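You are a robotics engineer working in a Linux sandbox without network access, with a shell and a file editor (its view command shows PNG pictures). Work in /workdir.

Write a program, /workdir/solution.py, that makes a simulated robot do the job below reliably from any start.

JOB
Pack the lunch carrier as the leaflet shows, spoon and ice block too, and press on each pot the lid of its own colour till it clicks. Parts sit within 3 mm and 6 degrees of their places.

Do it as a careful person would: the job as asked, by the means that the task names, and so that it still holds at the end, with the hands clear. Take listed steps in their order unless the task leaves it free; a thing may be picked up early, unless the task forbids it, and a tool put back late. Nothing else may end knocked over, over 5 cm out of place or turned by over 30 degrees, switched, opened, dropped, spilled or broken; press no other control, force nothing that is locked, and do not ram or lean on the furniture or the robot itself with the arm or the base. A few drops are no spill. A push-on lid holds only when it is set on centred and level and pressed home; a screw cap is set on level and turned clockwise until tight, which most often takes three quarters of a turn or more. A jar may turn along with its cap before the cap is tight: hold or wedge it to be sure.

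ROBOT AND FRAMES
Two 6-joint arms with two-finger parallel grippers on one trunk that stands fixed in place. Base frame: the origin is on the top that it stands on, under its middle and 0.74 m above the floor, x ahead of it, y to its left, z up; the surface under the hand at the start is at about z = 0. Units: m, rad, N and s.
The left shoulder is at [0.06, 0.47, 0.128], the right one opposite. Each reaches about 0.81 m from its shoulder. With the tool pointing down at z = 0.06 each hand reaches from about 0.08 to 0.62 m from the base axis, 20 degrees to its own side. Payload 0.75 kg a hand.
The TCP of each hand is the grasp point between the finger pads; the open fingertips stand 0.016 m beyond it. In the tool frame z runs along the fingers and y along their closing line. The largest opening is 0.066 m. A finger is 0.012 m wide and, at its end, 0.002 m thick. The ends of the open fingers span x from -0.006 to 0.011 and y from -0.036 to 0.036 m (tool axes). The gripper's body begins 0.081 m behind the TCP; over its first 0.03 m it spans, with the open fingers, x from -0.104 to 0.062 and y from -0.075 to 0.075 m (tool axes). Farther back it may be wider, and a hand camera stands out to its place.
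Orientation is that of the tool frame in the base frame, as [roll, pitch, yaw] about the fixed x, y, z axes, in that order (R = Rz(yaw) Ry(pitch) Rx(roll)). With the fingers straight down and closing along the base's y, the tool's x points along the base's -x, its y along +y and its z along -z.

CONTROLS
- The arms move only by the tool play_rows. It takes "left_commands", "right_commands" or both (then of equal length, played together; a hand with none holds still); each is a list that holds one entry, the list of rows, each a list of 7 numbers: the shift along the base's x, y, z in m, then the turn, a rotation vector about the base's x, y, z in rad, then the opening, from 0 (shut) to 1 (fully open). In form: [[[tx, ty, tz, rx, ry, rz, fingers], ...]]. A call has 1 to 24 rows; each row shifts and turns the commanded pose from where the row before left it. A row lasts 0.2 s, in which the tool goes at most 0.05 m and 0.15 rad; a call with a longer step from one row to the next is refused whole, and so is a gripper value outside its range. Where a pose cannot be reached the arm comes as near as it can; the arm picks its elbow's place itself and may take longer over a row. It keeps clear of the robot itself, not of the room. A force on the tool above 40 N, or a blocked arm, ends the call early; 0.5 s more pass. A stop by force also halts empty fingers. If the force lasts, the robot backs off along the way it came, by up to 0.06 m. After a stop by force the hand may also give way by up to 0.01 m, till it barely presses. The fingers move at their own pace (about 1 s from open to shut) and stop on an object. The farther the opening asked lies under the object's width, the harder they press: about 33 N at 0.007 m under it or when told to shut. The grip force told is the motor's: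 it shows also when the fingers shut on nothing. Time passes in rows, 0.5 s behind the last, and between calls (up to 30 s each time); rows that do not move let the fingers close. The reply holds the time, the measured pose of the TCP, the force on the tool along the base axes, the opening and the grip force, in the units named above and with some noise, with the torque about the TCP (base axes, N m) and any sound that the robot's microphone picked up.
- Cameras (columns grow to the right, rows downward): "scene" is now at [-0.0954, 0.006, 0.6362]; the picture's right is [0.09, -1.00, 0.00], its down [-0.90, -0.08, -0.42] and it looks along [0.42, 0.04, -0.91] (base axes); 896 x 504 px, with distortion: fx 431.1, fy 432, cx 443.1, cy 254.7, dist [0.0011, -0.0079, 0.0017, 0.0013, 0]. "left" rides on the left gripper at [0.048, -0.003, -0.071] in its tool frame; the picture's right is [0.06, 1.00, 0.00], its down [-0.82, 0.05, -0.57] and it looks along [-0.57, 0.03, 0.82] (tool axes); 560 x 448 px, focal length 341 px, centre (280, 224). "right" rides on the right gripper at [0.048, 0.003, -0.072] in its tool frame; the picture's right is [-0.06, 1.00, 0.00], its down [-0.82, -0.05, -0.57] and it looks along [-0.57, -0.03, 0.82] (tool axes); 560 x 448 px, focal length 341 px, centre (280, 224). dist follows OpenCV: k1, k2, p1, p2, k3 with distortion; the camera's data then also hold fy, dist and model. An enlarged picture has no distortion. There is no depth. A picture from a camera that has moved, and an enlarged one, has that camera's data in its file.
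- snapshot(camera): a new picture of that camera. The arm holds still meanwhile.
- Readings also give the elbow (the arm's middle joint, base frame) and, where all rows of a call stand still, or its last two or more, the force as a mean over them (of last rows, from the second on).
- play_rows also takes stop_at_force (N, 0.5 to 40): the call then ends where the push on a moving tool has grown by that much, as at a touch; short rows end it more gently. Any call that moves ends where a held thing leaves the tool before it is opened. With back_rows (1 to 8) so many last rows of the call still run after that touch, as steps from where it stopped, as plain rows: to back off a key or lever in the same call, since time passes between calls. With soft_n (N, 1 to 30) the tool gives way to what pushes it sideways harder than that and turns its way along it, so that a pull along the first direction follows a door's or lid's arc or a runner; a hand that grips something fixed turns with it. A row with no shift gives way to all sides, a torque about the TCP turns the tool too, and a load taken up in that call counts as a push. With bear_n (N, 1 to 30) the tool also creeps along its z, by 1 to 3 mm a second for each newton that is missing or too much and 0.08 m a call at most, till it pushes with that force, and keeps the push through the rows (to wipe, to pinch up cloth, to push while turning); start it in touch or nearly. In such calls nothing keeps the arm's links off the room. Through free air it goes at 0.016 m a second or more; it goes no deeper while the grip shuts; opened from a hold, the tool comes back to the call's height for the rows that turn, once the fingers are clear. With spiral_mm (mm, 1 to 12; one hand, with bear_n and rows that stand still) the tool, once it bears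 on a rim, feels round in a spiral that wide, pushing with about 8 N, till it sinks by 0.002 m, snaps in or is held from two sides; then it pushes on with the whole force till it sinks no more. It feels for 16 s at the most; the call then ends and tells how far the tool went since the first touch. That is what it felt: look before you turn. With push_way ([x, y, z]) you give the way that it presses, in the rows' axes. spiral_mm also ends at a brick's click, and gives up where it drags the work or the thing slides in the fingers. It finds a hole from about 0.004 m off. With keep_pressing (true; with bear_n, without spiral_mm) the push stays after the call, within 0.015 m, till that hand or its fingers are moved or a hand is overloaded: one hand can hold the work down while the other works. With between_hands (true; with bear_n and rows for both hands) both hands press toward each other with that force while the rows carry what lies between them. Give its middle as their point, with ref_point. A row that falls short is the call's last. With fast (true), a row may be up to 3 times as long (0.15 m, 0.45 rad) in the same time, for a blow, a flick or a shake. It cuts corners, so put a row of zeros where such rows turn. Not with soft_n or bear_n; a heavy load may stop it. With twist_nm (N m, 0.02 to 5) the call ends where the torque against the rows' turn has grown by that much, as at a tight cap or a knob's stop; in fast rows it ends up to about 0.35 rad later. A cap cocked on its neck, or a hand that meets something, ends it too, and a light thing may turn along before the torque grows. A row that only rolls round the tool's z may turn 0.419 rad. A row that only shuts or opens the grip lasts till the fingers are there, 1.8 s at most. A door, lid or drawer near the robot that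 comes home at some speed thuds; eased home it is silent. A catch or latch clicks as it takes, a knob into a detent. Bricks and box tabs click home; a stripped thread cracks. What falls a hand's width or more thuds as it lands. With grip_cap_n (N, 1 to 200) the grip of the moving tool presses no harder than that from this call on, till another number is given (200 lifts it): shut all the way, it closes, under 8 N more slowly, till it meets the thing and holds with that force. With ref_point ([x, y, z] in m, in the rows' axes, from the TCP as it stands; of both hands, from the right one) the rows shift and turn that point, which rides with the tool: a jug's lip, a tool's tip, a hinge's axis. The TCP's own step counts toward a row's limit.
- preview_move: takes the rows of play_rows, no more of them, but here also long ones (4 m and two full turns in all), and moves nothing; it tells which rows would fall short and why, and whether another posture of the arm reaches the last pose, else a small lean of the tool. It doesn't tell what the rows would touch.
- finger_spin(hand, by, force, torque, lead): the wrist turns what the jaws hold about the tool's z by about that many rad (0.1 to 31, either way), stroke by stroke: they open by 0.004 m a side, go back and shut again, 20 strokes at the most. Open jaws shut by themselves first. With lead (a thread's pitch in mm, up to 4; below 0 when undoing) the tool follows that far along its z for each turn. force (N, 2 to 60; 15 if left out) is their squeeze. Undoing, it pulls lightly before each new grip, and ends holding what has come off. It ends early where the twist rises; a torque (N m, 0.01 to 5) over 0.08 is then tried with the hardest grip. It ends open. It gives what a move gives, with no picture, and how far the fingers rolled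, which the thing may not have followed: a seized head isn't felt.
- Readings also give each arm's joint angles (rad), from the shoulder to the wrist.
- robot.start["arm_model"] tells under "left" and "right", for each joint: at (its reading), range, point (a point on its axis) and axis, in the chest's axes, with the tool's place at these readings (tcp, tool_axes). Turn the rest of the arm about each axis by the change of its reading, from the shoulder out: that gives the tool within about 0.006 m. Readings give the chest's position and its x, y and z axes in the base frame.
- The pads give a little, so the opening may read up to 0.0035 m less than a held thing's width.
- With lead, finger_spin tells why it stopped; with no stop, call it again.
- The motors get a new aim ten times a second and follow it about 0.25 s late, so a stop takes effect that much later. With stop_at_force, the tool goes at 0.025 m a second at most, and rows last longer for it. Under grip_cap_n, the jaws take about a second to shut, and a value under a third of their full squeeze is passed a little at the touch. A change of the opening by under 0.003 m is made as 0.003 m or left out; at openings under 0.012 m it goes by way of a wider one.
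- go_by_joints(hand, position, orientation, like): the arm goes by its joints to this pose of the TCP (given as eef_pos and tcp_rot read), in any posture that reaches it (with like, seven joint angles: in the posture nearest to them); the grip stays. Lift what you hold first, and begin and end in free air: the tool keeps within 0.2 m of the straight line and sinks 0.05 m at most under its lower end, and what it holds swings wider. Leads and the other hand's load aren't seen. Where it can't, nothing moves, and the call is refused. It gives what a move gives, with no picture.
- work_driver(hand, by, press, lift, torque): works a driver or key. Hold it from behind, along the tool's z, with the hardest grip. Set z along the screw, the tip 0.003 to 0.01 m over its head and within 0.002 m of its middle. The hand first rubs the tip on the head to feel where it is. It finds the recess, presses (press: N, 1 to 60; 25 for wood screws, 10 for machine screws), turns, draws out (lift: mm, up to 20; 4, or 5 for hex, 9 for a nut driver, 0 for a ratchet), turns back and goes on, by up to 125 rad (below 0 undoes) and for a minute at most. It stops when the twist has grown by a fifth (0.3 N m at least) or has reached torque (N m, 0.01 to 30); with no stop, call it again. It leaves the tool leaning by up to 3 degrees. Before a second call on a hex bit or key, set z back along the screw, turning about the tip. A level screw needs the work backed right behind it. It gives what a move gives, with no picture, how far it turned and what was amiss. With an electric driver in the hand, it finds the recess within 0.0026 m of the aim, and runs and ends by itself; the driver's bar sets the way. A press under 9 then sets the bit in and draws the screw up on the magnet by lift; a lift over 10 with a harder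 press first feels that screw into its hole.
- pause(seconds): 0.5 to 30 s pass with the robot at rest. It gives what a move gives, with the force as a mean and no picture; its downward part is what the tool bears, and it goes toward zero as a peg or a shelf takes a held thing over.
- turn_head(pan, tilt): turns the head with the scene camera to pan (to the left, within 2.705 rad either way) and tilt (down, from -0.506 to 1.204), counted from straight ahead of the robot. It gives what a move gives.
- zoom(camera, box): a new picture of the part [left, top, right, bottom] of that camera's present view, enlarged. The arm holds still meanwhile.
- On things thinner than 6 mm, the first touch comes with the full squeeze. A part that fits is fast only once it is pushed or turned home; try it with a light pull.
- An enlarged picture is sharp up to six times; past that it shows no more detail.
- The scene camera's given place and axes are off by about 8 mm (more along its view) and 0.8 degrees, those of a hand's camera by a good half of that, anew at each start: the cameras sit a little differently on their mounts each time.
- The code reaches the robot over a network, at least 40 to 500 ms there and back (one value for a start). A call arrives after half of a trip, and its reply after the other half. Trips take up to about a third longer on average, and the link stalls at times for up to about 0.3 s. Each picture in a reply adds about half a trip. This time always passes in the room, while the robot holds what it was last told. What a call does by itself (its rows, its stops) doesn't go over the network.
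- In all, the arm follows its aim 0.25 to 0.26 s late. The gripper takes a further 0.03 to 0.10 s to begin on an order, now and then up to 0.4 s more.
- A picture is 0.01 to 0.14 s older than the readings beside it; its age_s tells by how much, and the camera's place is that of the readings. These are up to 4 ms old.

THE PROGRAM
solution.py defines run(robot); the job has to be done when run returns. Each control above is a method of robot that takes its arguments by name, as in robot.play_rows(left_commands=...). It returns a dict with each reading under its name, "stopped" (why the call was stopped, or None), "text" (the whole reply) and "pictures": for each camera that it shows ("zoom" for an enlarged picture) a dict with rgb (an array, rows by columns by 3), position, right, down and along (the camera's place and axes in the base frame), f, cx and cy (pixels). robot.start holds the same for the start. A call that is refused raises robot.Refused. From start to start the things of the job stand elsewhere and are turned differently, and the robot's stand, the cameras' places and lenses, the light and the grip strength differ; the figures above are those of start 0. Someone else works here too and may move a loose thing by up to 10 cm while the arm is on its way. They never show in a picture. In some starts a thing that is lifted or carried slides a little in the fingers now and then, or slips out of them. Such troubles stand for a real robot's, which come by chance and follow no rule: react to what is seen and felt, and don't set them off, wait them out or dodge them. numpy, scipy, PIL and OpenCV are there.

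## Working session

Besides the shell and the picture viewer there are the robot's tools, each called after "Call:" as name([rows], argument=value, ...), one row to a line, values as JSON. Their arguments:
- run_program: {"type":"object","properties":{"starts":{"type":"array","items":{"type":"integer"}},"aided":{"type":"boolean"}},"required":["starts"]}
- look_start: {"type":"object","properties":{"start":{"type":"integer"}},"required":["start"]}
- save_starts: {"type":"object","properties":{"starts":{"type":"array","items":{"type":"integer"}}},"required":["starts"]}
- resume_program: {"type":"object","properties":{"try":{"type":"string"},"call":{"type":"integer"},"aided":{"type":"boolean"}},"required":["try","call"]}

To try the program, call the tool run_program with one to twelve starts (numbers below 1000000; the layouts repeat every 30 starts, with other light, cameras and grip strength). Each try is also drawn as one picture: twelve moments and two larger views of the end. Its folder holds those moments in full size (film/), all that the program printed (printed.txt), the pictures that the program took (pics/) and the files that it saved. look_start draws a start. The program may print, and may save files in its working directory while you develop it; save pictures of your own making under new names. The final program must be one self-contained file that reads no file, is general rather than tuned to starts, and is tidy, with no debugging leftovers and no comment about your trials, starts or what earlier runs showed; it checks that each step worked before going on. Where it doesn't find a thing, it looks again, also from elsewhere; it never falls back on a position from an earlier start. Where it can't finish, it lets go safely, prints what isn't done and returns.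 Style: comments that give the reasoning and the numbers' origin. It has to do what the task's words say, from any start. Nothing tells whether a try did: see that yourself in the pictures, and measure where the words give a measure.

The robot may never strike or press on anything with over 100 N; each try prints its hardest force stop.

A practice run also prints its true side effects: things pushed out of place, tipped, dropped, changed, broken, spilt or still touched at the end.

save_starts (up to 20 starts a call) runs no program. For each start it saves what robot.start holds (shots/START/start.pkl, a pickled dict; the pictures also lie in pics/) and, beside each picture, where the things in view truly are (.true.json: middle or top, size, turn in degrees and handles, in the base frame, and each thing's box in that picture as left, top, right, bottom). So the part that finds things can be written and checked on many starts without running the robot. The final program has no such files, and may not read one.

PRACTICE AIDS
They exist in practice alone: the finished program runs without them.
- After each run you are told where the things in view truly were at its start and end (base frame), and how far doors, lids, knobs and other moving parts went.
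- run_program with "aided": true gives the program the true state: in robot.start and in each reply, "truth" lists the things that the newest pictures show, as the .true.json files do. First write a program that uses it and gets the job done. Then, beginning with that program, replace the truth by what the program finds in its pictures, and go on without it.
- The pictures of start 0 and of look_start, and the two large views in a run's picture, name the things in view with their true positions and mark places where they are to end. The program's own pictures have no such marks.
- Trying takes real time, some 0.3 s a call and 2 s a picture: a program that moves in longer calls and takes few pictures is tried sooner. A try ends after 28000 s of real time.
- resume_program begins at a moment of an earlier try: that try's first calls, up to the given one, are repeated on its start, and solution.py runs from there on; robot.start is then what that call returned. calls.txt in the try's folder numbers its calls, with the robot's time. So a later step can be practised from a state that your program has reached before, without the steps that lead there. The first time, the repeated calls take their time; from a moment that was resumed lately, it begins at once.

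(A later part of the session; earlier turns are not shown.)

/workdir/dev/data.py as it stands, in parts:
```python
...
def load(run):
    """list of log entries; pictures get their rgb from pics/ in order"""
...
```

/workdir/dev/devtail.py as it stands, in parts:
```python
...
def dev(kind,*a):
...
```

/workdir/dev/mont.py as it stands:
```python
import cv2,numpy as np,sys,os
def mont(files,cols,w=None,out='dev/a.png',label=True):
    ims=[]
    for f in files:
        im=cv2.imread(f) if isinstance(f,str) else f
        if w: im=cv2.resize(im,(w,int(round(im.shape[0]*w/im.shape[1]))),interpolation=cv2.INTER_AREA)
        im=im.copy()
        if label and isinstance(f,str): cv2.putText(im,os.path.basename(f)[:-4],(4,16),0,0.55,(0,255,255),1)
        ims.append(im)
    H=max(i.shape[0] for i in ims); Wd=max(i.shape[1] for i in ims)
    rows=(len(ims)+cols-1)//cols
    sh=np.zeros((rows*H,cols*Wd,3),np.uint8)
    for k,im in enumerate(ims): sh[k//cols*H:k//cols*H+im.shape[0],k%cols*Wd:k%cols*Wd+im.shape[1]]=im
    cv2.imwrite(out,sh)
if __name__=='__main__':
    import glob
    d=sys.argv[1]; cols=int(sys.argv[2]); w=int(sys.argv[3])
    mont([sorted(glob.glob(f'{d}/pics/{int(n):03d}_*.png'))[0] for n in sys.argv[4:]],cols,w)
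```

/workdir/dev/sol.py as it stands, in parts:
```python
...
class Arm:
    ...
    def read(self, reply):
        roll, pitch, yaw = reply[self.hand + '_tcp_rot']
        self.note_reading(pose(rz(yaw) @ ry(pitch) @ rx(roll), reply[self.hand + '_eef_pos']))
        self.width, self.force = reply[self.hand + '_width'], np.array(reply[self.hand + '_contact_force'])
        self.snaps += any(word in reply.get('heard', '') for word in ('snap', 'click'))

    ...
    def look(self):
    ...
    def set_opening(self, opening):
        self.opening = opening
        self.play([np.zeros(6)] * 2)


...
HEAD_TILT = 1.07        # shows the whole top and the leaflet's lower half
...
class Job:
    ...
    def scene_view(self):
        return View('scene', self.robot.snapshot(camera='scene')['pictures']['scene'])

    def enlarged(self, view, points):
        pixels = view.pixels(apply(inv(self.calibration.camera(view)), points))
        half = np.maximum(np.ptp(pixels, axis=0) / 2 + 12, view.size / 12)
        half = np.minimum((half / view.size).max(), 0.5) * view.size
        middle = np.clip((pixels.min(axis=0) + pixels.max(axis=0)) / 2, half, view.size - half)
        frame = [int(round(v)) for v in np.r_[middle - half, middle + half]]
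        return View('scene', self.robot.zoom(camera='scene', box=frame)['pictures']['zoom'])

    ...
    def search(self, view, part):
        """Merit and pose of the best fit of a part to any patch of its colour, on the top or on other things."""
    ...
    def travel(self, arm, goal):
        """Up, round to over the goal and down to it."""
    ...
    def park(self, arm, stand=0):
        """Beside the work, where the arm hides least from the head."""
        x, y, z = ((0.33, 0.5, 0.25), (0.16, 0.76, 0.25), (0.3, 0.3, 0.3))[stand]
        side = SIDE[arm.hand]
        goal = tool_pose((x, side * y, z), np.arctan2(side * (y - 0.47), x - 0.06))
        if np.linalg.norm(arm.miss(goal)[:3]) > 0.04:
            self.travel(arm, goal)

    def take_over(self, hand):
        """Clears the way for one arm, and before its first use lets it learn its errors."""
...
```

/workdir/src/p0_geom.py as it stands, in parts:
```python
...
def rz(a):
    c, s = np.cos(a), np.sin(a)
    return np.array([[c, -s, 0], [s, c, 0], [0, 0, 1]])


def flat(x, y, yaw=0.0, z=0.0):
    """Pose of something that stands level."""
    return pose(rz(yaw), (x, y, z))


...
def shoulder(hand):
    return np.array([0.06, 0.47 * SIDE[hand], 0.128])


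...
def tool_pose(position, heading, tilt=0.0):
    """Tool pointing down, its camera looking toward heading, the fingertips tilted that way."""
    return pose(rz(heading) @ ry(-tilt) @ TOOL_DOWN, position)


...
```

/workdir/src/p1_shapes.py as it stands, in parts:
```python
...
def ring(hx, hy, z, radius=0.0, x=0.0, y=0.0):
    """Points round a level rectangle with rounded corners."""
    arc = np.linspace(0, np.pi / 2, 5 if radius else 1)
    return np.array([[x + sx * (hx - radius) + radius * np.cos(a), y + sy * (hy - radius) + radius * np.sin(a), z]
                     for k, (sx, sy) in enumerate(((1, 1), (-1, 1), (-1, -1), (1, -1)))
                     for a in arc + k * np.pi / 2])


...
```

```bash
cd /workdir; awk -F'[][]' '$2>=625 && $2<=700' runs/021_start126/dev.txt | cut -c1-260 | head -90; cat dev/resume.py; cat /tmp/exp_tip.py
```

```text
[627]   mv r n7 dq [  6 -18  15   0  -7   4] miss [-3.2 -2.   2.7] [ 9 -3  2] F [ 0.2  0.9 -3.7] 
[628]   fit carrier pic130 0.92 n359 d [-0.2 -0.2 -0.7] [ 2 -1 -1]
[628]   fit packed orange lid pic130 1.00 n126 d [-1.1 -0.9  0.1] [-6 -8 -3]
[628] packed orange lid [-1.1 -0.9  0.1 -5.7 -8.5 -2.9]
[628] MOVE green lid right 0.18 0 [ 0.226 -0.029  0.045]
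[629]   mv r n6 dq [ -7  14  -9  -2  -1 -10] miss [ 2.7  2.4 -0.6] [-4 -3  5] F [0.6 5.2 1. ] 
[630]   mv r n4 dq [ 3  0 -3  3  6 14] miss [-1.4  0.2  0.7] [ -2   3 -12] F [ 0.1 -0.5  2.5] 
[631]   fit green lid pic131 0.99 n160 d [-0.6 -2.1 -1.3] [-1  0  9]
[632]   mv r n6 dq [-2  4 -1  3 -5 -8] miss [ 0.4  1.2 -0.5] [4 1 5] F [0.3 0.2 1.9] 
[633]   mv r n1 dq [ 0 -3  3 -6 -3  2] miss [ 0.8 -0.4  0.3] [ 2 -6  3] F [-0.6  0.5  3.2] 
[634]   fit green lid pic132 0.99 n216 d [-0.1  0.4 -0.8] [-1  0 -2]
[635]   mv r n4 dq [ 3  6 -4 -3  1  7] miss [-0.1  0.6 -0.8] [-4 -1 -2] F [0.2 0.3 2.3] 
[636] picked green lid 0.0553 [-0.6  1.  -0.7 -3.6  2.6 -2. ]
[637]   mv r n11 dq [  1 -11   8   2   2  -3] miss [-1.3 -2.6  1.3] [2 1 4] F [ 0.6  1.1 -3.9] 
[638]   mv r n7 dq [ 1  0 -1 -3  8  8] miss [-0.3 -1.2  0.6] [-7 -1 -6] F [-2.3 -6.4 -0.3] 
[639]   fit held green lid pic133 0.81 n161 d [ 0.1 -0.2 -4.5] [-20   1   0]
[639]   fit carrier pic133 0.94 n101 d [-0.5  0.   0.2] [ 2 -5 -1]
[640]   mv r n2 dq [ -3 -11   9   1  -7 -12] miss [ 0.5 -1.2  2.4] [ 8 -2  9] F [3.1 6.6 0.1] 
[641]   fit held green lid pic134 0.79 n158 d [-0.  0.  0.] [0 0 0]
[641]   fit carrier pic134 0.88 n161 d [ 0.7  0.3 -0.7] [ 2 -1 -1]
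[642]   TEXT stopped in row 3 (right hand): the held thing left the tool; the commanded pose is now the measured one
[642]   mv r n2 dq [ 0  6 -4 -1  5  9] miss [ 0.3 -0.1 -1.6] [-7  1 -9] F [-1.3 -1.7 -0.5] STOP
[642] TROUBLE stopped in row 3 (right hand): the held thing left the tool; the commanded pose is now the measured one
[644]   mv r n23 dq [ 6 -1  7 -6 -7  4] miss [ 0.1  0.6 -1.4] [-7  2  2] F [ 4.2 -0.9  2.3] 
[646]   fit carrier pic135 0.73 n128 d [0.3 0.1 0.1] [0 0 0]
[647] search yellow pot [(126, 0, array([ 0.357, -0.477, -0.   ]))]
[648] search green lid [(42, 99, array([ 0.186, -0.03 ,  0.051])), (40, 84, array([ 0.185, -0.036,  0.074])), (68, 16, array([ 0.21 , -0.043,  0.02 ])), (93, 23, array([ 0.203, -0.041,  0.038])), (102, 27, array([ 0.195, -0.038,  0.058]))]
[649] search green lid []
[650] search green lid [(36, 97, array([ 0.186, -0.03 ,  0.05 ])), (39, 95, array([ 0.175, -0.028,  0.075])), (63, 10, array([ 0.209, -0.044,  0.021])), (101, 23, array([ 0.202, -0.041,  0.041])), (107, 22, array([ 0.197, -0.039,  0.053]))]
[650] survey 0 True []
[650] MOVE green lid right 1.11 -8 [ 0.226 -0.028  0.045]
[652]   mv r n24 dq [-10  11 -11  -3  -7   0] miss [4.4 3.6 0.4] [ 6 -3 -6] F [-0.2 -0.4  2.3] 
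[653]   fit green lid pic140 1.00 n54 d [ -4.6  -4.6 -12.2] [ -6  21 254]
[653] search green lid [(44, 4, array([ 0.193, -0.054,  0.052])), (48, 16, array([ 0.198, -0.044,  0.041])), (44, 7, array([ 0.194, -0.052,  0.049]))]
[653]   fit green lid pic140 1.00 n52 d [ 0.  -0.   0.1] [-5 -4  0]
[654]   mv r n12 dq [ -2   2   0   7  11 -12] miss [-0.5 -1.9 -1.6] [-13   4   5] F [-3.  -4.4 -0.6] 
[655]   mv r n2 dq [ 2 -1  0 -4 -3  2] miss [-0.3  0.9  0.9] [ 4 -3  2] F [-0.4  0.9  1.2] 
[656]   fit green lid pic141 0.99 n66 d [ 4.1  0.2 -2.2] [128 113 147]
[656] search green lid [(59, 5, array([ 0.199, -0.048,  0.049])), (54, 92, array([ 0.196, -0.057,  0.05 ])), (54, 175, array([ 0.2  , -0.047,  0.059])), (54, 88, array([ 0.196, -0.061,  0.053])), (54, 6, array([ 0.199, -0.05 ,  0.051]))]
[656]   fit green lid pic141 0.94 n68 d [ 0.   0.  -0.1] [3 0 1]
[656] TROUBLE the green lid has moved
[656] MOVE green lid right 7.62 -29 [ 0.226 -0.028  0.045]
[657]   mv r n3 dq [ 1  1 -3  4  6 -2] miss [-1.   0.1 -0. ] [-4  4  0] F [ 0.  -0.9 -3.6] 
[658]   mv r n3 dq [ -4   0   7  19  -6 -21] miss [-0.5 -0.4 -1.4] [5 5 4] F [ 2.4  4.5 -0.1] 
[659]   fit green lid pic142 0.98 n40 d [-0.4 -2.2 -0.9] [ 74 -26 112]
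[659] search green lid []
[659] TROUBLE the green lid is not where it was
[660]   mv r n23 dq [ -1 -10  -1  -6  10  -1] miss [-3.2 -1.   3. ] [-6  0 -1] F [ 0.8 -0.4 -2. ] 
[662]   fit carrier pic143 0.77 n129 d [0.1 0.1 0.1] [0 0 0]
[663] search yellow pot [(121, 0, array([ 0.357, -0.476, -0.   ]))]
[664] search green lid [(40, 96, array([ 0.185, -0.029,  0.051])), (38, 96, array([ 0.176, -0.028,  0.075])), (63, 11, array([ 0.211, -0.044,  0.016])), (105, 23, array([ 0.202, -0.041,  0.041])), (101, 21, array([ 0.197, -0.039,  0.052]))]
[665] search green lid []
[666] search green lid [(75, 21, array([ 0.206, -0.043,  0.03 ])), (90, 20, array([ 0.202, -0.041,  0.039])), (94, 21, array([ 0.197, -0.039,  0.052]))]
[666] survey 0 True []
[666] MOVE green lid right 3.31 0 [ 0.226 -0.028  0.045]
[669]   mv r n66 dq [-11   2   0  -5  -9  -7] miss [5.  0.5 0.1] [ 5 -6  0] F [0.1 1.6 1.1] 
[670]   fit green lid pic148 0.79 n55 d [-2.4  0.6 -6.6] [-132 -503  144]
[670] search green lid []
[670] TROUBLE the green lid is not where it was
[673]   mv r n66 dq [  1 -17  20  -7 -16   5] miss [-2.6 -0.8 -1.4] [ -8 -12  -4] F [ 3.8 -0.5  1.6] 
[675]   fit carrier pic149 0.77 n128 d [0.1 0.1 0.1] [0 0 0]
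[676] search yellow pot [(128, 0, array([ 0.357, -0.476, -0.   ]))]
[677] search green lid [(67, 12, array([ 0.209, -0.044,  0.021])), (97, 21, array([ 0.202, -0.041,  0.04 ])), (104, 25, array([ 0.195, -0.038,  0.057]))]
[678] search green lid []
[679] search green lid [(55, 10, array([ 0.209, -0.044,  0.021])), (87, 20, array([ 0.202, -0.041,  0.039])), (95, 26, array([ 0.195, -0.038,  0.057]))]
[679] survey 0 True []
[679] MOVE green lid right 1.14 15 [ 0.226 -0.028  0.045]
[681]   mv r n24 dq [ -6   0  -4  15   8 -16] miss [-0.3 -0.5  1. ] [-1 12  7] F [-0.2 -3.8 -0.1] 
[682]   fit green lid pic154 0.94 n51 d [ -3.7  -6.9 -22.9] [-129 -302  231]
[682] search green lid [(43, 18, array([ 0.201, -0.033,  0.026])), (43, 14, array([ 0.2  , -0.035,  0.029]))]
[682] TROUBLE the green lid has moved
[682] TROUBLE no arm has room to move the lid
[684]   mv r n24 dq [  4 -11  16  -1 -12   4] miss [-1.7  1.2 -1.8] [-2 -7  0] F [ 1.6  0.5 -2. ] 
[686]   fit carrier pic155 0.76 n127 d [0.  0.  0.1] [0 0 0]
[687] search yellow pot [(125, 0, array([ 0.357, -0.476, -0.   ]))]
[688] search green lid [(73, 14, array([ 0.209, -0.043,  0.022])), (93, 20, array([ 0.202, -0.041,  0.04 ])), (103, 27, array([ 0.195, -0.038,  0.057]))]
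[689] search green lid []
[690] search green lid [(72, 16, array([ 0.21 , -0.043,  0.019])), (96, 21, array([ 0.202, -0.041,  0.04 ])), (97, 27, array([ 0.195, -0.038,  0.058]))]
[690] survey 0 True []
[690] MOVE green lid right 1.85 -22 [ 0.226 -0.028  0.045]
[693]   mv r n68 dq [-6 -5  2 -2  0 -4] miss [ 2.5 -1.5  1.7] [ 2 -3 -1] F [-1.5 -5.2 -2.4] 
[694]   fit green lid pic160 0.85 n58 d [ -8.3  -7.3 -19. ] [-190 -468  164]
[694] search green lid []
[694] TROUBLE the green lid is not where it was
[697]   mv r n68 dq [  5 -10   9  -5  -7   8] miss [-1.4  0.6  0.2] [-6 -8 -3] F [4.1 0.2 0.9] 
[699]   fit carrier pic161 0.76 n123 d [-0.   0.   0.1] [0 0 0]
[700] search yellow pot [(123, 0, array([ 0.357, -0.476,  0.   ]))]
"""resume.py RUN CALL [exp.py] : solution.py that restores the job's state logged at CALL (a mark, else a view) and goes on"""
import sys; sys.path.insert(0,'/workdir/dev')
import pickle,base64,build
from show import rundir
L=pickle.load(open(rundir(sys.argv[1])+'/log.pkl','rb')); n=int(sys.argv[2])
st=[e[-1] for e in L if e[0]=='mark' and e[1]==n] or [e[-1] for e in L if e[0]=='view' and e[1]==n]
start=next((e[2] for e in L if e[0]=='start0'),L[0][2])
blob=base64.b64encode(pickle.dumps((start,st[-1]))).decode()
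t=f'''
import base64 as _b64
def _run(robot):
    robot.start,s=_pk.loads(_b64.b64decode("{blob}")); _LOG.append(('start0',0,robot.start))
    job=restore(Job(robot),s); experiment(job)
def experiment(job): job.do()
'''+(open(sys.argv[3]).read() if len(sys.argv)>3 else '')
open('/tmp/tail.py','w').write(t); build.build(True,tail='/tmp/tail.py')
def tip(job,part,turn,quarters=range(4),drop=0):
    ob=job.obstacles(part); moves=[]
    for hand,q,way,t in product(hands_near(part.pose),quarters,(-1,1),(.6,.75,.9)):
        g=grasp_of(part.kind,part.pose,hand,q,way*t)
        if g: moves.append(Move(holding_cost(job.calibration,part.kind,part.pose,g,ob)+2*abs(t-turn/2),g,tool_pose((0,0,0),0,way*(t-turn))@inv(g.tool)))
    m=min(moves,key=lambda m:m.cost)
    if drop:
        ts=[flat(x,y,yaw,drop)@m.target for x,y in {tuple(s[:2,3]) for s in free_spots(part.kind,np.eye(4),ob,[m.grasp.hand],150)} for yaw in np.arange(0,6.2,.52)]
        ts=[pose(p=(0,0,0))@pose(p=-m.target[:3,3]*0)@T for T in ts]
        T=min(ts,key=lambda T:strain(job.calibration.joints_for(m.grasp.hand,T@m.grasp.tool))+shortfall(ob.distance(apply(raised(T,-drop),CORNERS[part.kind])),.09,.02)+crowding(m.grasp.hand,job.calibration.joints_for(m.grasp.hand,T@m.grasp.tool),T@m.grasp.tool,.066,ob)); a=Move(0,m.grasp,T)
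    else: a=put_aside(job.calibration,part.kind,m.grasp,m.target,ob)
    dev('say','TIP',str(part),m.grasp.hand,round(m.cost,1),round(a.cost,1),a.target[:3,3].round(3))
    if m.cost>10 or a.cost>10: return
    arm=job.take_over(m.grasp.hand); job.pick(arm,part,m.grasp)
    if drop:
        job.travel(arm,raised(a.target,.06)@inv(job.in_hand)); arm.go_straight(a.target@inv(job.in_hand),STEADY); job.held=None; arm.set_opening(.066); part.pose=flat(*a.target[:2,3])
        arm.go_straight(raised(arm.tool,.06),STEADY)
    else:
        try: job.set_down(arm,a.target)
        except Trouble as e: dev('say','T',e)
def shoot(job,parts):
    for arm in job.arms.values(): job.park(arm)
    v=job.scene_view(); out=[]
    for p in parts:
        z=job.enlarged(v,p.pose[:3,3]+ring(.06,.06,0)); out.append(cv2.resize(np.uint8(z.rgb)[...,::-1],(448,252)))
    while len(out)%3: out.append(out[-1]*0)
    cv2.imwrite('tip.png',np.vstack([np.hstack(out[k:k+3]) for k in range(0,len(out),3)]))
def _run(robot):
    job=Job(robot); job.survey(); P=job.parts; done=[]
    for k,turn,qs,drop in ((0,1.57,range(4),0),(1,1.57,range(4),0),(2,2.5,range(4),.085),(5,1.92,range(4),0),(6,1.92,range(4),0),(7,1.57,range(4),0),(10,2.1,range(4),0),(11,1.57,(1,3) if robot.start['left_eef_pos'][0]*1e4%2<1 else (0,2),0)):
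        try: tip(job,P[k],turn,qs,drop); done.append(P[k])
        except Trouble as e:
            dev('say','TROUBLE',e)
            for arm in job.arms.values(): arm.set_opening(.066)
            job.held=None
    shoot(job,[p for p in done if p.pose is not None]); dev('mark','end')
```

```bash
cd /workdir; python - <<'EOF'
import glob,pickle,re
# all slips so far: what was being done, in which row
for d in sorted(glob.glob('runs/0[12]*_start*')):
    try: txt=open(d+'/dev.txt').read().splitlines()
    except: continue
    last=None;pk=None
    for i,l in enumerate(txt):
        if '] picked' in l: pk=l
        if 'TEXT' in l and 'left the tool' in l and pk:
            n=int(re.match(r'\[(\d+)\]',l).group(1)); m=int(re.match(r'\[(\d+)\]',pk).group(1))
            print(d[5:],n,n-m,' '.join(pk.split()[2:4]),re.search(r'row \d+',l).group(0), re.search(r'n\d+',txt[i+1]).group(0) if ' mv ' in txt[i+1] else '')
        if 'slipped' in l: print(d[5:],l)
EOF
ls dev
```

```text
010_start1 176 1 red pot row 11 n10
014_start14 58 1 purple pot row 12 n11
014_start9 319 1 blue ice row 12 n11
014_start9 417 75 blue ice row 12 n14
016_start14 59 3 purple pot row 21 n56
018_start13 42 1 green pot row 11 n11
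020_start27 21 1 orange pot row 9 n11
020_start29 43 1 green pot row 9 n11
020_start30 19 1 orange pot row 11 n11
020_start32 283 1 red lid row 8 n11
021_start125 21 1 orange pot row 11 n11
021_start126 61 2 purple pot row 7 n9
021_start126 101 2 yellow pot row 7 n9
021_start126 263 61 yellow pot row 9 n8
021_start126 642 6 green lid row 3 n2
021_start127 19 1 orange pot row 8 n11
021_start128 37 1 green pot row 9 n11
021_start130 39 1 green pot row 8 n11
021_start131 39 1 green pot row 10 n10
a.png
b.png
build.py
cal0.pkl
car0.py
car1.pkl
car1.py
col0.py
cr0.py
data.py
devtail.py
ed.py
explib.py
fing0.py
fr0.py
fr1.py
kin.py
kin0.py
kin1.py
lag.py
leaf0.py
mont.py
off.py
parts0.py
plot.py
pot0.py
rep.py
replay.py
resume.py
s2.py
sheet.py
sheet0.png
sheet1.png
sheet2.png
sheet3.png
sheet4.png
show.py
show2.py
sol.py
t1.py
t_find.py
t_loc.py
t_log.py
t_loose.py
t_one.py
t_plan.py
v0.py
viz.py
x1.py
x2.py
```

```bash
cd /workdir; python - <<'EOF'
import glob,pickle,re,numpy as np
for d in sorted(glob.glob('runs/0[12]*_start*')):
    if d[5:8]<'014': continue
    try: txt=open(d+'/dev.txt').read().splitlines()
    except: continue
    for i,l in enumerate(txt):
        m=re.search(r'fit held (.*) pic\d+ (\S+) n(\d+) d \[(.*?)\] \[(.*?)\]',l)
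        if m:
            dd=np.array(m.group(4).split(),float); r=np.array(m.group(5).split(),float)
            if (np.abs(dd).max()>2.8 or np.abs(r).max()>70 or float(m.group(2))<.8) and not ('126' in d and 'yellow' in l): print(d[5:],l[:100])
EOF
cat runs/021_start126/calls.txt | sed -n '640,646p'; python - <<'EOF'
import pickle
L=pickle.load(open('/workdir/runs/021_start126/log.pkl','rb'))
for e in L:
    if e[0]=='call' and e[1] in (636,637,638,640,642): print(e[1],e[4]['right_width'],e[4]['right_finger_force'],e[4].get('heard'))
EOF
```

```text
014_start11 [41]   fit held green pot pic13 0.72 n113 d [ 0.   0.6 -1.3] [5 0 0]
014_start11 [43]   fit held green pot pic14 0.97 n149 d [ 0.1 -1.2 -3.8] [11  0  3]
014_start11 [176]   fit held orange lid pic46 0.75 n144 d [ 0.1 -0.   0.1] [ 0 -1  0]
014_start11 [206]   fit held green lid pic51 0.78 n139 d [-0.   0.1  0.3] [ 0  0 -1]
014_start11 [298]   fit held red lid pic67 0.79 n142 d [-0.2  0.   0.1] [0 0 0]
014_start12 [60]   fit held purple pot pic18 0.88 n147 d [-0.1  0.1 -3.4] [ 0 13  0]
014_start12 [246]   fit held red lid pic61 0.99 n226 d [-0.5  0.  -4.9] [ 2 22  2]
014_start12 [297]   fit held pink spoon pic71 0.77 n117 d [ 0.1 -0.   0.1] [ 0 -1  0]
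014_start12 [317]   fit held blue ice block pic75 0.75 n97 d [-0.7 -0.  -0.2] [0 1 0]
014_start12 [319]   fit held blue ice block pic76 0.77 n101 d [-0.2 -0.  -0.2] [0 1 0]
014_start13 [39]   fit held green pot pic13 1.00 n261 d [-0.2  0.2 -6.8] [8 0 3]
014_start13 [67]   fit held purple pot pic22 0.95 n112 d [-0.1 -0.3 -6.9] [ 1  1 -2]
014_start13 [84]   fit held yellow pot pic26 0.97 n265 d [-0.3  2.  -6.1] [49 -1  0]
014_start13 [130]   fit held orange lid pic37 0.72 n142 d [-0.   0.  -0.4] [0 1 0]
014_start13 [132]   fit held orange lid pic38 0.68 n131 d [ 0.1  0.  -0. ] [0 0 0]
014_start13 [162]   fit held green lid pic43 0.79 n158 d [-1.7  0.2  0.5] [-3 17 -6]
014_start13 [167]   fit held green lid pic45 0.77 n154 d [-0.  -0.1 -0.2] [ 0 -1  0]
014_start13 [190]   fit held purple lid pic49 0.79 n161 d [ 0.4 -0.  -0.5] [ 0  0 -1]
014_start13 [221]   fit held yellow lid pic55 0.79 n150 d [-0.3  0.1 -5.7] [ 1 20  0]
014_start13 [223]   fit held yellow lid pic56 0.79 n147 d [ 0.1  0.  -0.1] [0 0 0]
014_start14 [208]   fit held purple lid pic52 0.73 n164 d [ 0.6  0.  -0.4] [ 0 -1 -1]
014_start14 [239]   fit held yellow lid pic59 0.76 n164 d [ 0.  0. -0.] [0 0 0]
014_start15 [191]   fit held green lid pic46 0.78 n162 d [0. 0. 0.] [0 2 0]
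014_start15 [208]   fit held green lid pic49 0.76 n159 d [-0.2 -0.   0.2] [0 5 0]
014_start15 [234]   fit held purple lid pic53 0.79 n171 d [-0.   0.2 -0.1] [-1  0 -2]
014_start15 [266]   fit held yellow lid pic60 0.75 n154 d [ 0.  -0.1  0.1] [-1  0  0]
014_start15 [302]   fit held red lid pic65 0.75 n176 d [-0. -0. -0.] [-1  0  0]
014_start15 [305]   fit held red lid pic66 0.78 n182 d [0.  0.1 0.1] [3 0 0]
014_start8 [188]   fit held green lid pic46 0.79 n160 d [ 0.3  0.  -0.6] [0 3 0]
014_start8 [193]   fit held green lid pic48 0.76 n152 d [-0.1  0.  -0. ] [0 2 0]
014_start8 [223]   fit held purple lid pic52 0.77 n149 d [-0.7  0.  -0.4] [ 0  0 -1]
014_start9 [21]   fit held orange pot pic8 0.99 n290 d [-0.1  0.2 -3.6] [-1 -2  3]
014_start9 [138]   fit held orange lid pic37 0.78 n147 d [-0.1  0.  -0.2] [ 0 -1  0]
014_start9 [140]   fit held orange lid pic38 0.77 n145 d [ 0.  0. -0.] [ 0 -1  0]
014_start9 [143]   fit held orange lid pic39 0.77 n145 d [ 0.  0. -0.] [ 0 -1  0]
014_start9 [168]   fit held green lid pic43 0.79 n149 d [ 0.  -0.1 -6.1] [-17  -3   0]
014_start9 [174]   fit held green lid pic45 0.55 n84 d [ 0.  -0.1  0.3] [-2  0  0]
014_start9 [223]   fit held yellow lid pic54 0.78 n140 d [ 0.3  0.  -0.1] [ 0 -3  0]
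014_start9 [225]   fit held yellow lid pic55 0.79 n145 d [ 0.  0. -0.] [ 0 -2  0]
014_start9 [345]   fit held blue ice block pic78 0.88 n114 d [-0.8 -0.5 -3.9] [-4  5 16]
014_start9 [350]   fit held blue ice block pic80 0.83 n120 d [-3.  -0.1 -1.1] [-1 52  4]
014_start9 [393]   fit held blue ice block pic87 0.84 n114 d [-4.1  0.3  2.9] [ 10 104  -2]
016_start14 [82]   fit held purple lid pic21 0.76 n153 d [ 0.  -0.2 -0.2] [-4 -1  0]
016_start14 [101]   fit held blue ice block pic25 1.00 n152 d [ 0.   5.7 -4.2] [80  0  0]
017_start8 [239]   fit held green lid pic65 0.79 n160 d [ 0.1 -0.  -0.5] [0 2 0]
017_start8 [244]   fit held green lid pic67 0.75 n150 d [-0.1  0.   0. ] [0 2 0]
017_start8 [254]   fit held green lid pic68 0.77 n158 d [-0.1  0.  -0.3] [ 0 16  0]
017_start8 [259]   fit held green lid pic70 0.75 n153 d [-0.1  0.  -0. ] [0 6 0]
018_start13 [21]   fit held orange pot pic8 0.97 n258 d [-0.2  1.4 -9.9] [42  0  2]
018_start13 [155]   fit held orange lid pic45 0.71 n140 d [0.1 0.  0.1] [ 0  0 -1]
018_start13 [157]   fit held orange lid pic46 0.68 n132 d [ 0.1  0.  -0. ] [0 0 0]
018_start13 [181]   fit held green lid pic51 0.78 n153 d [-1.3  0.   0.1] [0 4 0]
018_start13 [213]   fit held purple lid pic57 0.73 n134 d [ 0.5  0.1 -1.1] [-1 57 -1]
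018_start13 [215]   fit held purple lid pic58 0.71 n142 d [ 0.1 -0.  -0.1] [0 3 1]
018_start13 [239]   fit held yellow lid pic62 0.79 n154 d [-0.2  0.   0.1] [0 1 0]
018_start13 [241]   fit held yellow lid pic63 0.79 n152 d [ 0.1  0.1 -0.2] [ 0 -3  0]
018_start13 [271]   fit held red lid pic68 0.79 n153 d [0.  0.  0.1] [ 0  1 -2]
018_start16 [86]   fit held yellow pot pic23 0.99 n245 d [-0.2  1.8 -6.4] [49  1  1]
018_start16 [157]   fit held orange lid pic43 0.73 n149 d [-0. -0.  0.] [1 0 0]
018_start16 [190]   fit held green lid pic48 0.78 n162 d [-0.1  0.  -6.1] [-13  -1  -5]
018_start16 [195]   fit held green lid pic50 0.76 n157 d [-0.  -0.1  0. ] [0 0 0]
018_start16 [205]   fit held green lid pic51 0.79 n163 d [-0.  -0.2 -0.1] [-12   0   0]
018_start16 [210]   fit held green lid pic53 0.71 n148 d [-0.  -0.1  0. ] [-5  0  0]
018_start16 [233]   fit held purple lid pic57 0.89 n179 d [ 1.9 -0.3 -1.4] [-21  74 -17]
018_start16 [291]   fit held red lid pic67 0.79 n162 d [ 0.   0.  -0.6] [0 4 0]
018_start17 [82]   fit held purple pot pic20 0.99 n256 d [-0.1  1.4 -5. ] [25 -1 -1]
018_start17 [125]   fit held yellow pot pic29 0.98 n279 d [3.4 0.  0.4] [-4 -5  2]
018_start17 [178]   fit held orange lid pic45 0.73 n152 d [ 0.1 -0.  -0.1] [ 0 -1  0]
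018_start17 [181]   fit held orange lid pic46 0.78 n164 d [-0.  0.  0.] [ 0 -1  0]
018_start17 [206]   fit held green lid pic50 0.78 n165 d [-0.  -0.3  0.2] [-2  0  0]
018_start17 [361]   fit held blue ice block pic82 1.00 n129 d [ 0.1  0.1 -3.7] [ 9 -2  2]
018_start18 [133]   fit held orange lid pic40 0.77 n146 d [-0.  -0.1  0. ] [-1  0  0]
018_start18 [168]   fit held green lid pic46 0.75 n146 d [-0.   0.1 -0. ] [0 0 0]
018_start18 [255]   fit held yellow lid pic59 0.75 n140 d [ 0.1  0.  -0. ] [0 0 0]
018_start18 [288]   fit held red lid pic63 0.79 n157 d [0.7 0.  0.5] [0 1 1]
018_start19 [128]   fit held orange lid pic35 0.78 n177 d [-0.3 -0.   0.8] [ 0 -2 -1]
018_start19 [133]   fit held orange lid pic37 0.79 n180 d [ 0.1 -0.  -0. ] [ 0 -2  0]
018_start19 [164]   fit held green lid pic46 0.73 n135 d [-0.  -0.1  0.1] [0 0 0]
018_start19 [234]   fit held yellow lid pic57 0.73 n152 d [ 0.   0.  -0.1] [0 0 0]
018_start20 [168]   fit held green lid pic44 0.75 n156 d [-0.1  0.   0. ] [ 0  0 -1]
018_start20 [228]   fit held yellow lid pic55 0.73 n150 d [-0.  -0.   0.2] [0 3 1]
018_start20 [256]   fit held red lid pic61 0.79 n157 d [-0.  -0.1  0.1] [0 0 0]
018_start21 [159]   fit held orange lid pic42 0.79 n159 d [0.3 0.  0.2] [ 0 -2  0]
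018_start21 [164]   fit held orange lid pic44 0.73 n143 d [-0.1 -0.   0.1] [0 0 0]
018_start21 [192]   fit held green lid pic48 0.77 n150 d [-0.   0.  -0.3] [ 0  2 -1]
018_start21 [197]   fit held green lid pic50 0.75 n150 d [-0.2 -0.  -0.1] [0 6 0]
018_start21 [232]   fit held purple lid pic56 0.74 n156 d [-0.3  0.  -0.2] [  1 153  -2]
018_start21 [255]   fit held yellow lid pic61 0.77 n153 d [-0.   0.1 -0.2] [-3  0  1]
018_start21 [260]   fit held yellow lid pic63 0.72 n145 d [ 0.  -0.1 -0.1] [-3  0  0]
018_start22 [131]   fit held orange lid pic39 0.72 n144 d [-0.   0.   0.1] [0 0 0]
018_start22 [162]   fit held green lid pic46 0.75 n166 d [-0.1  0.  -0.1] [0 2 0]
018_start22 [188]   fit held purple lid pic50 0.77 n174 d [ 0.  -1.4 -0.8] [35  3 -4]
018_start22 [190]   fit held purple lid pic51 0.68 n155 d [-0. -0.  0.] [1 0 0]
018_start22 [255]   fit held red lid pic62 0.78 n169 d [-0.  0. -0.] [ 0  0 -1]
018_start23 [47]   fit held green pot pic15 0.99 n290 d [ -0.5   1.5 -10.2] [34 -1  2]
018_start23 [95]   fit held purple pot pic27 0.99 n303 d [ 0.3 -0.  -5.8] [ 1 -3 -2]
018_start23 [168]   fit held orange lid pic47 0.77 n169 d [-0.2  0.1 -0. ] [ 1  2 -1]
018_start23 [198]   fit held green lid pic54 0.73 n155 d [0. 0. 0.] [0 4 1]
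018_start9 [76]   fit held purple pot pic21 0.94 n236 d [-0.1 -1.1 -6. ] [21  1 -1]
018_start9 [149]   fit held orange lid pic38 0.78 n145 d [ 0.2 -0.   0. ] [ 0 -2  1]
018_start9 [151]   fit held orange lid pic39 0.74 n133 d [ 0.  0. -0.] [0 0 0]
018_start9 [154]   fit held orange lid pic40 0.76 n142 d [-0.1  0.   0.1] [0 0 0]
018_start9 [179]   fit held green lid pic44 0.75 n143 d [-0.   0.2 -0.2] [0 0 1]
018_start9 [184]   fit held green lid pic46 0.72 n139 d [ 0.   0.1 -0. ] [0 0 0]
018_start9 [215]   fit held purple lid pic50 0.76 n135 d [ 0.  -0.1 -0. ] [-4  0  1]
018_start9 [245]   fit held yellow lid pic56 0.79 n142 d [-0. -0. -0.] [ 0 -2  1]
020_start23 [159]   fit held orange lid pic45 0.77 n168 d [-0.3  0.2 -4.1] [ 3 13  1]
020_start23 [193]   fit held green lid pic51 0.79 n171 d [0.2 0.  0.1] [0 2 0]
020_start24 [47]   fit held green pot pic13 0.77 n121 d [ 0.  -0.7  1.1] [1 0 0]
020_start24 [49]   fit held green pot pic14 1.00 n153 d [ 0.1 -1.3 -2.9] [ 7 -1  1]
020_start24 [188]   fit held orange lid pic49 1.00 n188 d [-3.2  0.1 -0.3] [ 0 -7  1]
020_start24 [190]   fit held orange lid pic50 0.77 n134 d [0.2 0.  0.1] [0 1 0]
020_start24 [216]   fit held green lid pic54 0.77 n156 d [ 0.   0.1 -0.3] [0 2 1]
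020_start24 [233]   fit held green lid pic57 0.76 n166 d [-0.8  0.1 -0.2] [  6 159   1]
020_start24 [238]   fit held green lid pic59 0.74 n157 d [-0.1 -0.   0. ] [ 0 -2  0]
020_start25 [130]   fit held orange lid pic38 0.76 n145 d [-0.3  0.   0. ] [ 0  2 -2]
020_start25 [155]   fit held green lid pic43 0.78 n142 d [-0.   0.3  0.2] [ 2  0 -1]
020_start25 [157]   fit held green lid pic44 0.79 n145 d [-0.   0.   0.1] [ 2  0 -1]
020_start25 [268]   fit held red lid pic61 0.77 n139 d [-0.7  0.  -0.7] [ 1  1 -1]
020_start25 [273]   fit held red lid pic63 0.72 n128 d [-0.1  0.  -0.2] [ 0  2 -1]
020_start26 [138]   fit held orange lid pic39 0.76 n151 d [-0.2  0.  -0.3] [ 0  1 -1]
020_start26 [192]   fit held purple lid pic50 0.79 n158 d [ 0.4 -0.  -0.3] [0 4 0]
020_start26 [255]   fit held red lid pic61 0.79 n153 d [0.6 0.  0.2] [0 2 0]
020_start26 [257]   fit held red lid pic62 0.74 n137 d [0. 0. 0.] [0 3 0]
020_start27 [63]   fit held green pot pic17 0.95 n270 d [ 0.1  0.5 -5.7] [30  2  4]
020_start27 [103]   fit held yellow pot pic27 0.99 n244 d [-0.6  0.  -5.8] [-1  1  1]
020_start27 [153]   fit held orange lid pic42 0.78 n174 d [-0. -0.  0.] [-2  0  0]
020_start27 [176]   fit held green lid pic46 0.75 n168 d [-0.3  0.  -0.4] [ 0  1 -1]
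020_start27 [213]   fit held purple lid pic55 0.78 n166 d [-0.   0.2 -0.4] [-1  0 -1]
020_start27 [298]   fit held red lid pic72 0.99 n215 d [-0.5 -0.1 -4.3] [-4 23 -2]
020_start27 [330]   fit held pink spoon pic79 0.87 n119 d [-1.2  0.1 -5.8] [  0 -79  -8]
020_start27 [360]   fit held blue ice block pic87 0.97 n118 d [-0.7 -0.1 -8.4] [-1 12  0]
020_start28 [200]   fit held purple lid pic53 0.73 n157 d [ 0. -0.  0.] [1 0 0]
020_start28 [215]   fit held purple lid pic54 0.78 n172 d [-0.  -0.3 -0.3] [-20   0   0]
020_start28 [220]   fit held purple lid pic56 0.74 n156 d [ 0.  -0.2  0.2] [-6  0  0]
020_start29 [76]   fit held purple pot pic24 1.00 n296 d [ 1.3  0.2 -3.5] [ -1 -24   1]
020_start29 [223]   fit held purple lid pic62 0.77 n160 d [ 0.1 -0.  -0. ] [0 0 0]
020_start29 [249]   fit held yellow lid pic66 0.99 n208 d [-0.1  3.7 -0.6] [ 5 -2  1]
020_start29 [304]   fit held red lid pic78 0.75 n154 d [-0.   0.1  0. ] [ 1  0 -1]
020_start29 [336]   fit held pink spoon pic84 1.00 n122 d [-3.  -0.1 -0.1] [0 9 8]
020_start30 [205]   fit held green lid pic52 0.77 n157 d [ 0. -0. -0.] [0 0 0]
020_start30 [208]   fit held green lid pic53 0.76 n152 d [-0.1 -0.   0.1] [0 2 0]
020_start30 [237]   fit held purple lid pic59 0.79 n166 d [-0.1 -0.  -0. ] [0 0 0]
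020_start30 [267]   fit held yellow lid pic63 0.80 n160 d [-0.3  0.  -5.4] [ 4 42 -3]
020_start30 [272]   fit held yellow lid pic65 0.77 n150 d [-0.  0.  0.] [0 1 0]
020_start30 [297]   fit held red lid pic69 0.79 n148 d [-0.3  0.  -0.3] [0 2 0]
020_start31 [225]   fit held green lid pic55 0.78 n160 d [-0.  -0.9 -0. ] [ 2  0 -1]
020_start31 [240]   fit held green lid pic58 0.79 n161 d [-0.   0.1 -0.5] [-9  0 -1]
020_start31 [245]   fit held green lid pic60 0.73 n136 d [-0.  -0.1 -0.1] [-3  0  0]
020_start31 [299]   fit held yellow lid pic70 0.78 n154 d [ 0.2  0.  -0.2] [0 1 0]
020_start31 [301]   fit held yellow lid pic71 0.73 n147 d [ 0.1  0.  -0.1] [0 1 0]
020_start32 [63]   fit held purple pot pic18 0.74 n131 d [ 0.1 -0.  -2. ] [4 0 0]
020_start32 [83]   fit held yellow pot pic23 0.99 n295 d [-1.3 -0.3 -3.7] [-1 27  1]
020_start32 [185]   fit held green lid pic50 0.77 n166 d [-0.4 -0.  -0.3] [ 0 -2  0]
020_start32 [247]   fit held yellow lid pic60 1.00 n226 d [ 0.6 -0.1 -6.9] [  3 -54  -5]
021_start120 [256]   fit held yellow lid pic60 0.79 n169 d [-0.   0.  -0.1] [0 3 0]
021_start120 [261]   fit held yellow lid pic62 0.75 n160 d [-0.  0. -0.] [ 0 -1  0]
021_start120 [271]   fit held yellow lid pic63 0.79 n169 d [-0.2  0.  -0.1] [ 0 14  0]
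021_start120 [276]   fit held yellow lid pic65 0.75 n162 d [-0.1 -0.   0. ] [0 2 0]
021_start122 [161]   fit held orange lid pic47 0.74 n161 d [ 0.  -0.1 -0.1] [-1  0  0]
021_start122 [187]   fit held green lid pic52 0.77 n150 d [ 0.3  0.  -0.6] [ 0 -5  0]
021_start122 [282]   fit held red lid pic70 0.79 n147 d [ 0.   0.1 -0. ] [0 0 0]
021_start122 [285]   fit held red lid pic71 0.75 n137 d [-0.  0. -0.] [-2  0  0]
021_start122 [344]   fit held pink spoon pic81 0.99 n168 d [-1.5 -0.1 -2.9] [ 0 11  1]
021_start123 [158]   fit held orange lid pic44 0.73 n172 d [-0.4  0.3  0.8] [-13  15 -10]
021_start123 [177]   fit held orange lid pic47 0.74 n177 d [-0.2  0.  -0.1] [ 0 13  0]
021_start123 [182]   fit held orange lid pic49 0.75 n177 d [-0.3 -0.   0.4] [0 5 0]
021_start124 [40]   fit held green pot pic13 0.96 n298 d [-0.2 -0.8 -3.8] [-20  -3   3]
021_start124 [59]   fit held purple pot pic18 0.98 n280 d [ 0.2 -0.2 -6.6] [-25  -2  -1]
021_start124 [128]   fit held orange lid pic39 0.79 n157 d [ 0.2  0.  -0.1] [0 0 0]
021_start124 [133]   fit held orange lid pic41 0.76 n155 d [0.  0.  0.1] [0 1 0]
021_start124 [160]   fit held green lid pic46 0.70 n130 d [0.1 0.  0.1] [0 1 0]
021_start124 [216]   fit held yellow lid pic56 0.79 n158 d [-0.  -0.2 -5.9] [-36   1   1]
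021_start124 [221]   fit held yellow lid pic58 0.78 n157 d [ 0.  -0.2  0.1] [1 0 0]
021_start124 [320]   fit held blue ice block pic80 1.00 n138 d [ 0.4 -0.  -2.9] [ 1 -8 -3]
021_start125 [117]   fit held red pot pic33 0.99 n235 d [ 0.2  0.4 -6.1] [-10   1   0]
021_start125 [156]   fit held orange lid pic45 0.74 n166 d [-0.  -0.1  0.1] [-1  0  0]
021_start125 [181]   fit held green lid pic50 0.98 n222 d [-0.3 -0.  -4. ] [ 0 31 -3]
021_start125 [184]   fit held green lid pic51 0.76 n172 d [-0.1 -0.   0.1] [0 1 0]
021_start125 [232]   fit held yellow lid pic60 0.79 n177 d [-0.   0.9  0.1] [2 0 1]
021_start125 [237]   fit held yellow lid pic62 0.76 n169 d [ 0.  -0.1  0. ] [0 0 0]
021_start125 [251]   fit held yellow lid pic63 0.77 n176 d [-0.2 -0.4 -0.2] [-58   6   0]
021_start125 [256]   fit held yellow lid pic65 0.74 n166 d [ 0.  -0.1  0.1] [-2  0  0]
021_start125 [311]   fit held red lid pic71 0.99 n223 d [ 0.2 -0.2 -5.2] [15 -2 -2]
021_start126 [40]   fit held green pot pic13 0.97 n281 d [ -0.8  -0.3 -17.6] [ 0 19  6]
021_start126 [639]   fit held green lid pic133 0.81 n161 d [ 0.1 -0.2 -4.5] [-20   1   0]
021_start126 [641]   fit held green lid pic134 0.79 n158 d [-0.  0.  0.] [0 0 0]
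021_start127 [37]   fit held orange pot pic12 0.97 n262 d [ 0.2  0.2 -7.8] [  1 -33   0]
021_start127 [145]   fit held orange lid pic43 0.80 n152 d [ 0.   0.2 -6.7] [30 -1 -1]
021_start127 [341]   fit held blue ice block pic84 1.00 n114 d [ 0.1  0.1 -7.8] [  2 -10  -1]
021_start128 [54]   fit held green pot pic17 1.00 n268 d [-0.5 -0.2 -4.3] [-1 12  3]
021_start128 [182]   fit held orange lid pic49 0.71 n140 d [-0.2  0.  -0.2] [ 0 -1  1]
021_start128 [213]   fit held green lid pic54 0.78 n142 d [ 0.4 -0.  -0.1] [0 1 0]
021_start129 [68]   fit held purple pot pic21 0.98 n249 d [ -1.5   0.3 -10.7] [-1 64 -1]
021_start129 [143]   fit held orange lid pic40 0.75 n178 d [0.7 0.  0.1] [ 0 -4  1]
021_start130 [192]   fit held orange lid pic53 0.77 n167 d [ 0.2  0.1 -0.3] [ 0  1 -1]
021_start130 [223]   fit held green lid pic59 0.60 n125 d [ 3.6  0.3 -6.3] [ 6 -9  7]
021_start130 [226]   fit held green lid pic60 0.55 n113 d [ 0.  -0.  -0.1] [ 0 -1  0]
021_start130 [231]   fit held green lid pic62 0.69 n143 d [ 0.7 -0.  -0.1] [   8 -133    4]
021_start130 [290]   fit held purple lid pic72 0.69 n132 d [-0.   1.2  0.2] [-1  0  0]
021_start130 [343]   fit held yellow lid pic80 0.80 n165 d [-0.1  0.  -3.7] [-2 14 -1]
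021_start130 [378]   fit held red lid pic86 0.79 n168 d [ 0.3 -0.  -0.2] [0 4 0]
021_start130 [441]   fit held blue ice block pic102 0.71 n91 d [ 0.3 -0.  -0.5] [0 1 0]
021_start130 [459]   fit held blue ice block pic106 0.94 n120 d [ 0.3 -0.3 -5.1] [-2 16 -4]
021_start131 [140]   fit held red pot pic39 1.00 n319 d [-0.9 -0.3 -5.1] [ 1 11  2]
021_start131 [228]   fit held green lid pic57 0.78 n160 d [-0.   0.2 -0.1] [1 0 0]
021_start131 [233]   fit held green lid pic59 0.78 n170 d [-0.  -0.2 -0.1] [3 0 0]
021_start131 [330]   fit held red lid pic75 0.69 n142 d [-0.   0.   0.1] [ 0 -1  0]
021_start131 [359]   fit held pink spoon pic81 1.00 n139 d [ 1.9  0.  -3.3] [  0 -93   2]
640 1447.7 s play_rows
641 1448.0 s snapshot
642 1450.4 s play_rows
643 1451.9 s play_rows
644 1457.5 s play_rows
645 1458.9 s turn_head
646 1459.2 s snapshot
636 0.0553 32.9 None
637 0.0553 33.1 None
638 0.0549 32.3 None
640 0.0549 32.0 None
642 0.0 25.5 None
```

```bash
cd /workdir; cat > /tmp/exp_look.py <<'EOF'
def experiment(job):
    part=next(p for p in job.parts if str(p)==NAME); P=np.array(PLACE)
    for arm in job.arms.values():
        if arm.opening==0: arm.set_opening(.066)
    job.held=None; part.pose=flat(*P)
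    for arm in job.arms.values(): job.park(arm)
    job.robot.turn_head(pan=0,tilt=HEAD_TILT); v=job.scene_view(); job.enlarged(v,np.r_[P,.02]+ring(.07,.07,0))
    arm=job.take_over('right'); arm.opening=.066
    b=np.arctan2(*(P-shoulder('right')[:2])[::-1])
    for h,z in ((0,.12),(1.2,.12),(-1.2,.12),(0,.085)):
        job.travel(arm,tool_pose((*(P-.015*rz(b+h)[:2,0]),z),b+h)); arm.look()
NAME='yellow pot'; PLACE=(.158,.02)
EOF
python dev/resume.py 021_126 101 /tmp/exp_look.py; cat dev/show.py | head -30; cat dev/show2.py; cat dev/off.py; cat dev/t_one.py
```

```text
"""show.py RUN cols width pic... : pictures with the fitted outlines"""
import sys; sys.path.insert(0,'/workdir/dev')
import pickle,glob,os,cv2,numpy as np
from mont import mont
def rundir(run): return sorted(glob.glob(f'/workdir/runs/{run}') or glob.glob(f'/workdir/runs/{run}*'))[0]
def files(d): return [f for f in sorted(glob.glob(d+'/pics/*.png'),key=lambda f:(int(os.path.basename(f).split('_')[0]),f)) if not os.path.basename(f).startswith('000_')]
if __name__=='__main__':
    d=rundir(sys.argv[1]); L=pickle.load(open(d+'/log.pkl','rb')); fs=files(d); ims=[]; w=int(sys.argv[3])
    for a in sys.argv[4:]:
      for k in (range(int(a.split('-')[0]),int(a.split('-')[1])+1) if '-' in a else [int(a)]):
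        im=cv2.imread(fs[k-1]); sc=w/im.shape[1]; im=cv2.resize(im,None,fx=sc,fy=sc,interpolation=cv2.INTER_AREA if sc<1 else cv2.INTER_CUBIC)
        last={}
        for e in L:
            if e[0]=='fit' and e[3]==k: last[e[2]]=e
        for j,e in enumerate(last.values()):
            col=[(255,255,0),(255,0,255),(0,255,0)][j%3]
            for p in e[4][::2]:
                if np.abs(p).max()<5000: cv2.circle(im,tuple(np.round(((p+.5)*sc-.5)*16).astype(int)),12,col,-1,cv2.LINE_AA,4)
            cv2.putText(im,f'{e[2]} {e[5]:.2f}',(34,14+14*j),0,.42,col,1)
        cv2.putText(im,str(k),(2,14),0,.45,(0,255,255),1); ims.append(im)
    mont(ims,int(sys.argv[2]),out='/workdir/dev/a.png')
"""show2.py cols width RUN:pic,pic ... (several runs)"""
import sys,subprocess; sys.path.insert(0,'/workdir/dev')
import pickle,cv2,numpy as np
from show import rundir,files
from mont import mont
ims=[]; w=int(sys.argv[2])
for a in sys.argv[3:]:
    run,ks=a.split(':'); d=rundir(run if '_' not in run or 'start' in run else run.replace('_','_start')); L=pickle.load(open(d+'/log.pkl','rb')); fs=files(d)
    for k in map(int,ks.split(',')):
        im=cv2.imread(fs[k-1]); sc=w/im.shape[1]; im=cv2.resize(im,None,fx=sc,fy=sc,interpolation=cv2.INTER_AREA if sc<1 else cv2.INTER_CUBIC); last={}
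        for e in L:
            if e[0]=='fit' and e[3]==k and (e[2] not in last or e[2]=='carrier' or e[5]>last[e[2]][5]): last[e[2]]=e
        for j,e in enumerate(last.values()):
            col=[(255,255,0),(255,0,255),(0,255,0)][j%3]
            for p in e[4][::2]:
                if np.abs(p).max()<5000: cv2.circle(im,tuple(np.round(((p+.5)*sc-.5)*16).astype(int)),12,col,-1,cv2.LINE_AA,4)
            if j<3: cv2.putText(im,f'{e[2]} {e[5]:.2f}',(4,14+14*j),0,.42,col,1)
        cv2.putText(im,f'{run}:{k}',(2,im.shape[0]-6),0,.45,(0,255,255),1); ims.append(im)
mont(ims,int(sys.argv[1]),out='/workdir/dev/a.png')
"""offline access to logged views with the job's state"""
import sys,os; sys.path.insert(0,'/workdir/dev')
import build; os.makedirs('/tmp/off',exist_ok=True); build.build(True,'/tmp/off/sold.py'); os.chdir('/tmp/off'); sys.path.insert(0,'/tmp/off')
import sold; from sold import *
import pickle,cv2
from show import rundir,files
from mont import mont
class Run:
    def __init__(s,name):
        s.name=name; s.d=rundir(name); s.L=pickle.load(open(s.d+'/log.pkl','rb')); s.fs=files(s.d)
        s.views={e[2]:e for e in s.L if e[0]=='view'}; s.fits={}
        for e in s.L:
            if e[0]=='fit': s.fits.setdefault(e[3],[]).append(e)
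        s.calls={e[1]:e for e in s.L if e[0]=='call'}
    def truth(s,k):
        T=s.calls[s.views[k][1]][4].get('truth') or []
        return {t['name']:t for t in (T['things'] if isinstance(T,dict) else T)}
    def at(s,k):
        _,n,pic,cam,meta,width,state=s.views[k]
        class R: start=s.L[0][2]
        j=restore(Job(R()),state); sold._PIC[0]=k
        v=View(cam,dict(meta,rgb=cv2.imread(s.fs[k-1])[...,::-1].copy()),width)
        if cam!='scene': v.hide_fingers(j.calibration.mount(cam))
        sold._LOG.clear(); return j,v
def lastfits(): return [e for e in sold._LOG if e[0]=='fit']
def draw(v,w=420,text=''):
    im=np.uint8(np.clip(v.rgb,0,255))[...,::-1].copy(); sc=w/im.shape[1]; im=cv2.resize(im,None,fx=sc,fy=sc,interpolation=cv2.INTER_AREA); last={e[2]:e for e in lastfits()}
    for j,e in enumerate(last.values()):
        col=[(255,255,0),(255,0,255),(0,255,0)][j%3]
        for p in e[4][::2]:
            if np.abs(p).max()<5000: cv2.circle(im,tuple(np.round(((p+.5)*sc-.5)*16).astype(int)),12,col,-1,cv2.LINE_AA,4)
        if j<4: cv2.putText(im,f'{e[2]} {e[5]:.2f}',(34,14+14*j),0,.42,col,1)
    cv2.putText(im,str(v.pic),(2,14),0,.45,(0,255,255),1); cv2.putText(im,text,(2,im.shape[0]-6),0,.45,(0,255,255),1); return im
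def show(ims,cols=4): mont(ims,cols,out='/workdir/dev/a.png')
from t_loc import *
ims=[]
for a in sys.argv[1:]:
    name,k=a.split(':'); k=int(k); r=Run(name.replace('_','_start')); j,v=r.at(k); e=[e for e in r.fits[k] if e[2].split()[0] in HUES]
    p=next(p for p in j.parts if e[0][2]==str(p)); p.handled=True; H.clear(); sold._LOG.clear()
    try: j.see_loose(v,p)
    except Trouble as t: print(t)
    print(a,[(e[5].round(2),e[6]) for e in lastfits()]); ims.append(overlay(v,j,p,p.pose,'kept'))
    for face in RESTS[p.kind]:
        h=[h for h in H if h[0]==face]
        if not h: continue
        h=max(h,key=lambda h:h[3]); fr=resting(p.kind,pose(FACES[face].T))[0]
        ims.append(overlay(v,j,p,j.calibration.camera(v)@h[2].pose@inv(fr),f'{face} m{h[3]:.0f} n{h[2].count} {h[2].share:.2f}'))
    while len(ims)%4: ims.append(ims[-1]*0)
show(ims,4)Traceback (most recent call last):
  File "/workdir/dev/resume.py", line 5, in <module>
    L=pickle.load(open(rundir(sys.argv[1])+'/log.pkl','rb')); n=int(sys.argv[2])
                       ~~~~~~^^^^^^^^^^^^^
  File "/workdir/dev/show.py", line 5, in rundir
    def rundir(run): return sorted(glob.glob(f'/workdir/runs/{run}') or glob.glob(f'/workdir/runs/{run}*'))[0]
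                            ~~~~~~~~~~~~~~~~~~~~~~~~~~~~~~~~~~~~~~~~~~~~~~~~~~~~~~~~~~~~~~~~~~~~~~~~~~~~~~~^^^
IndexError: list index out of range
```

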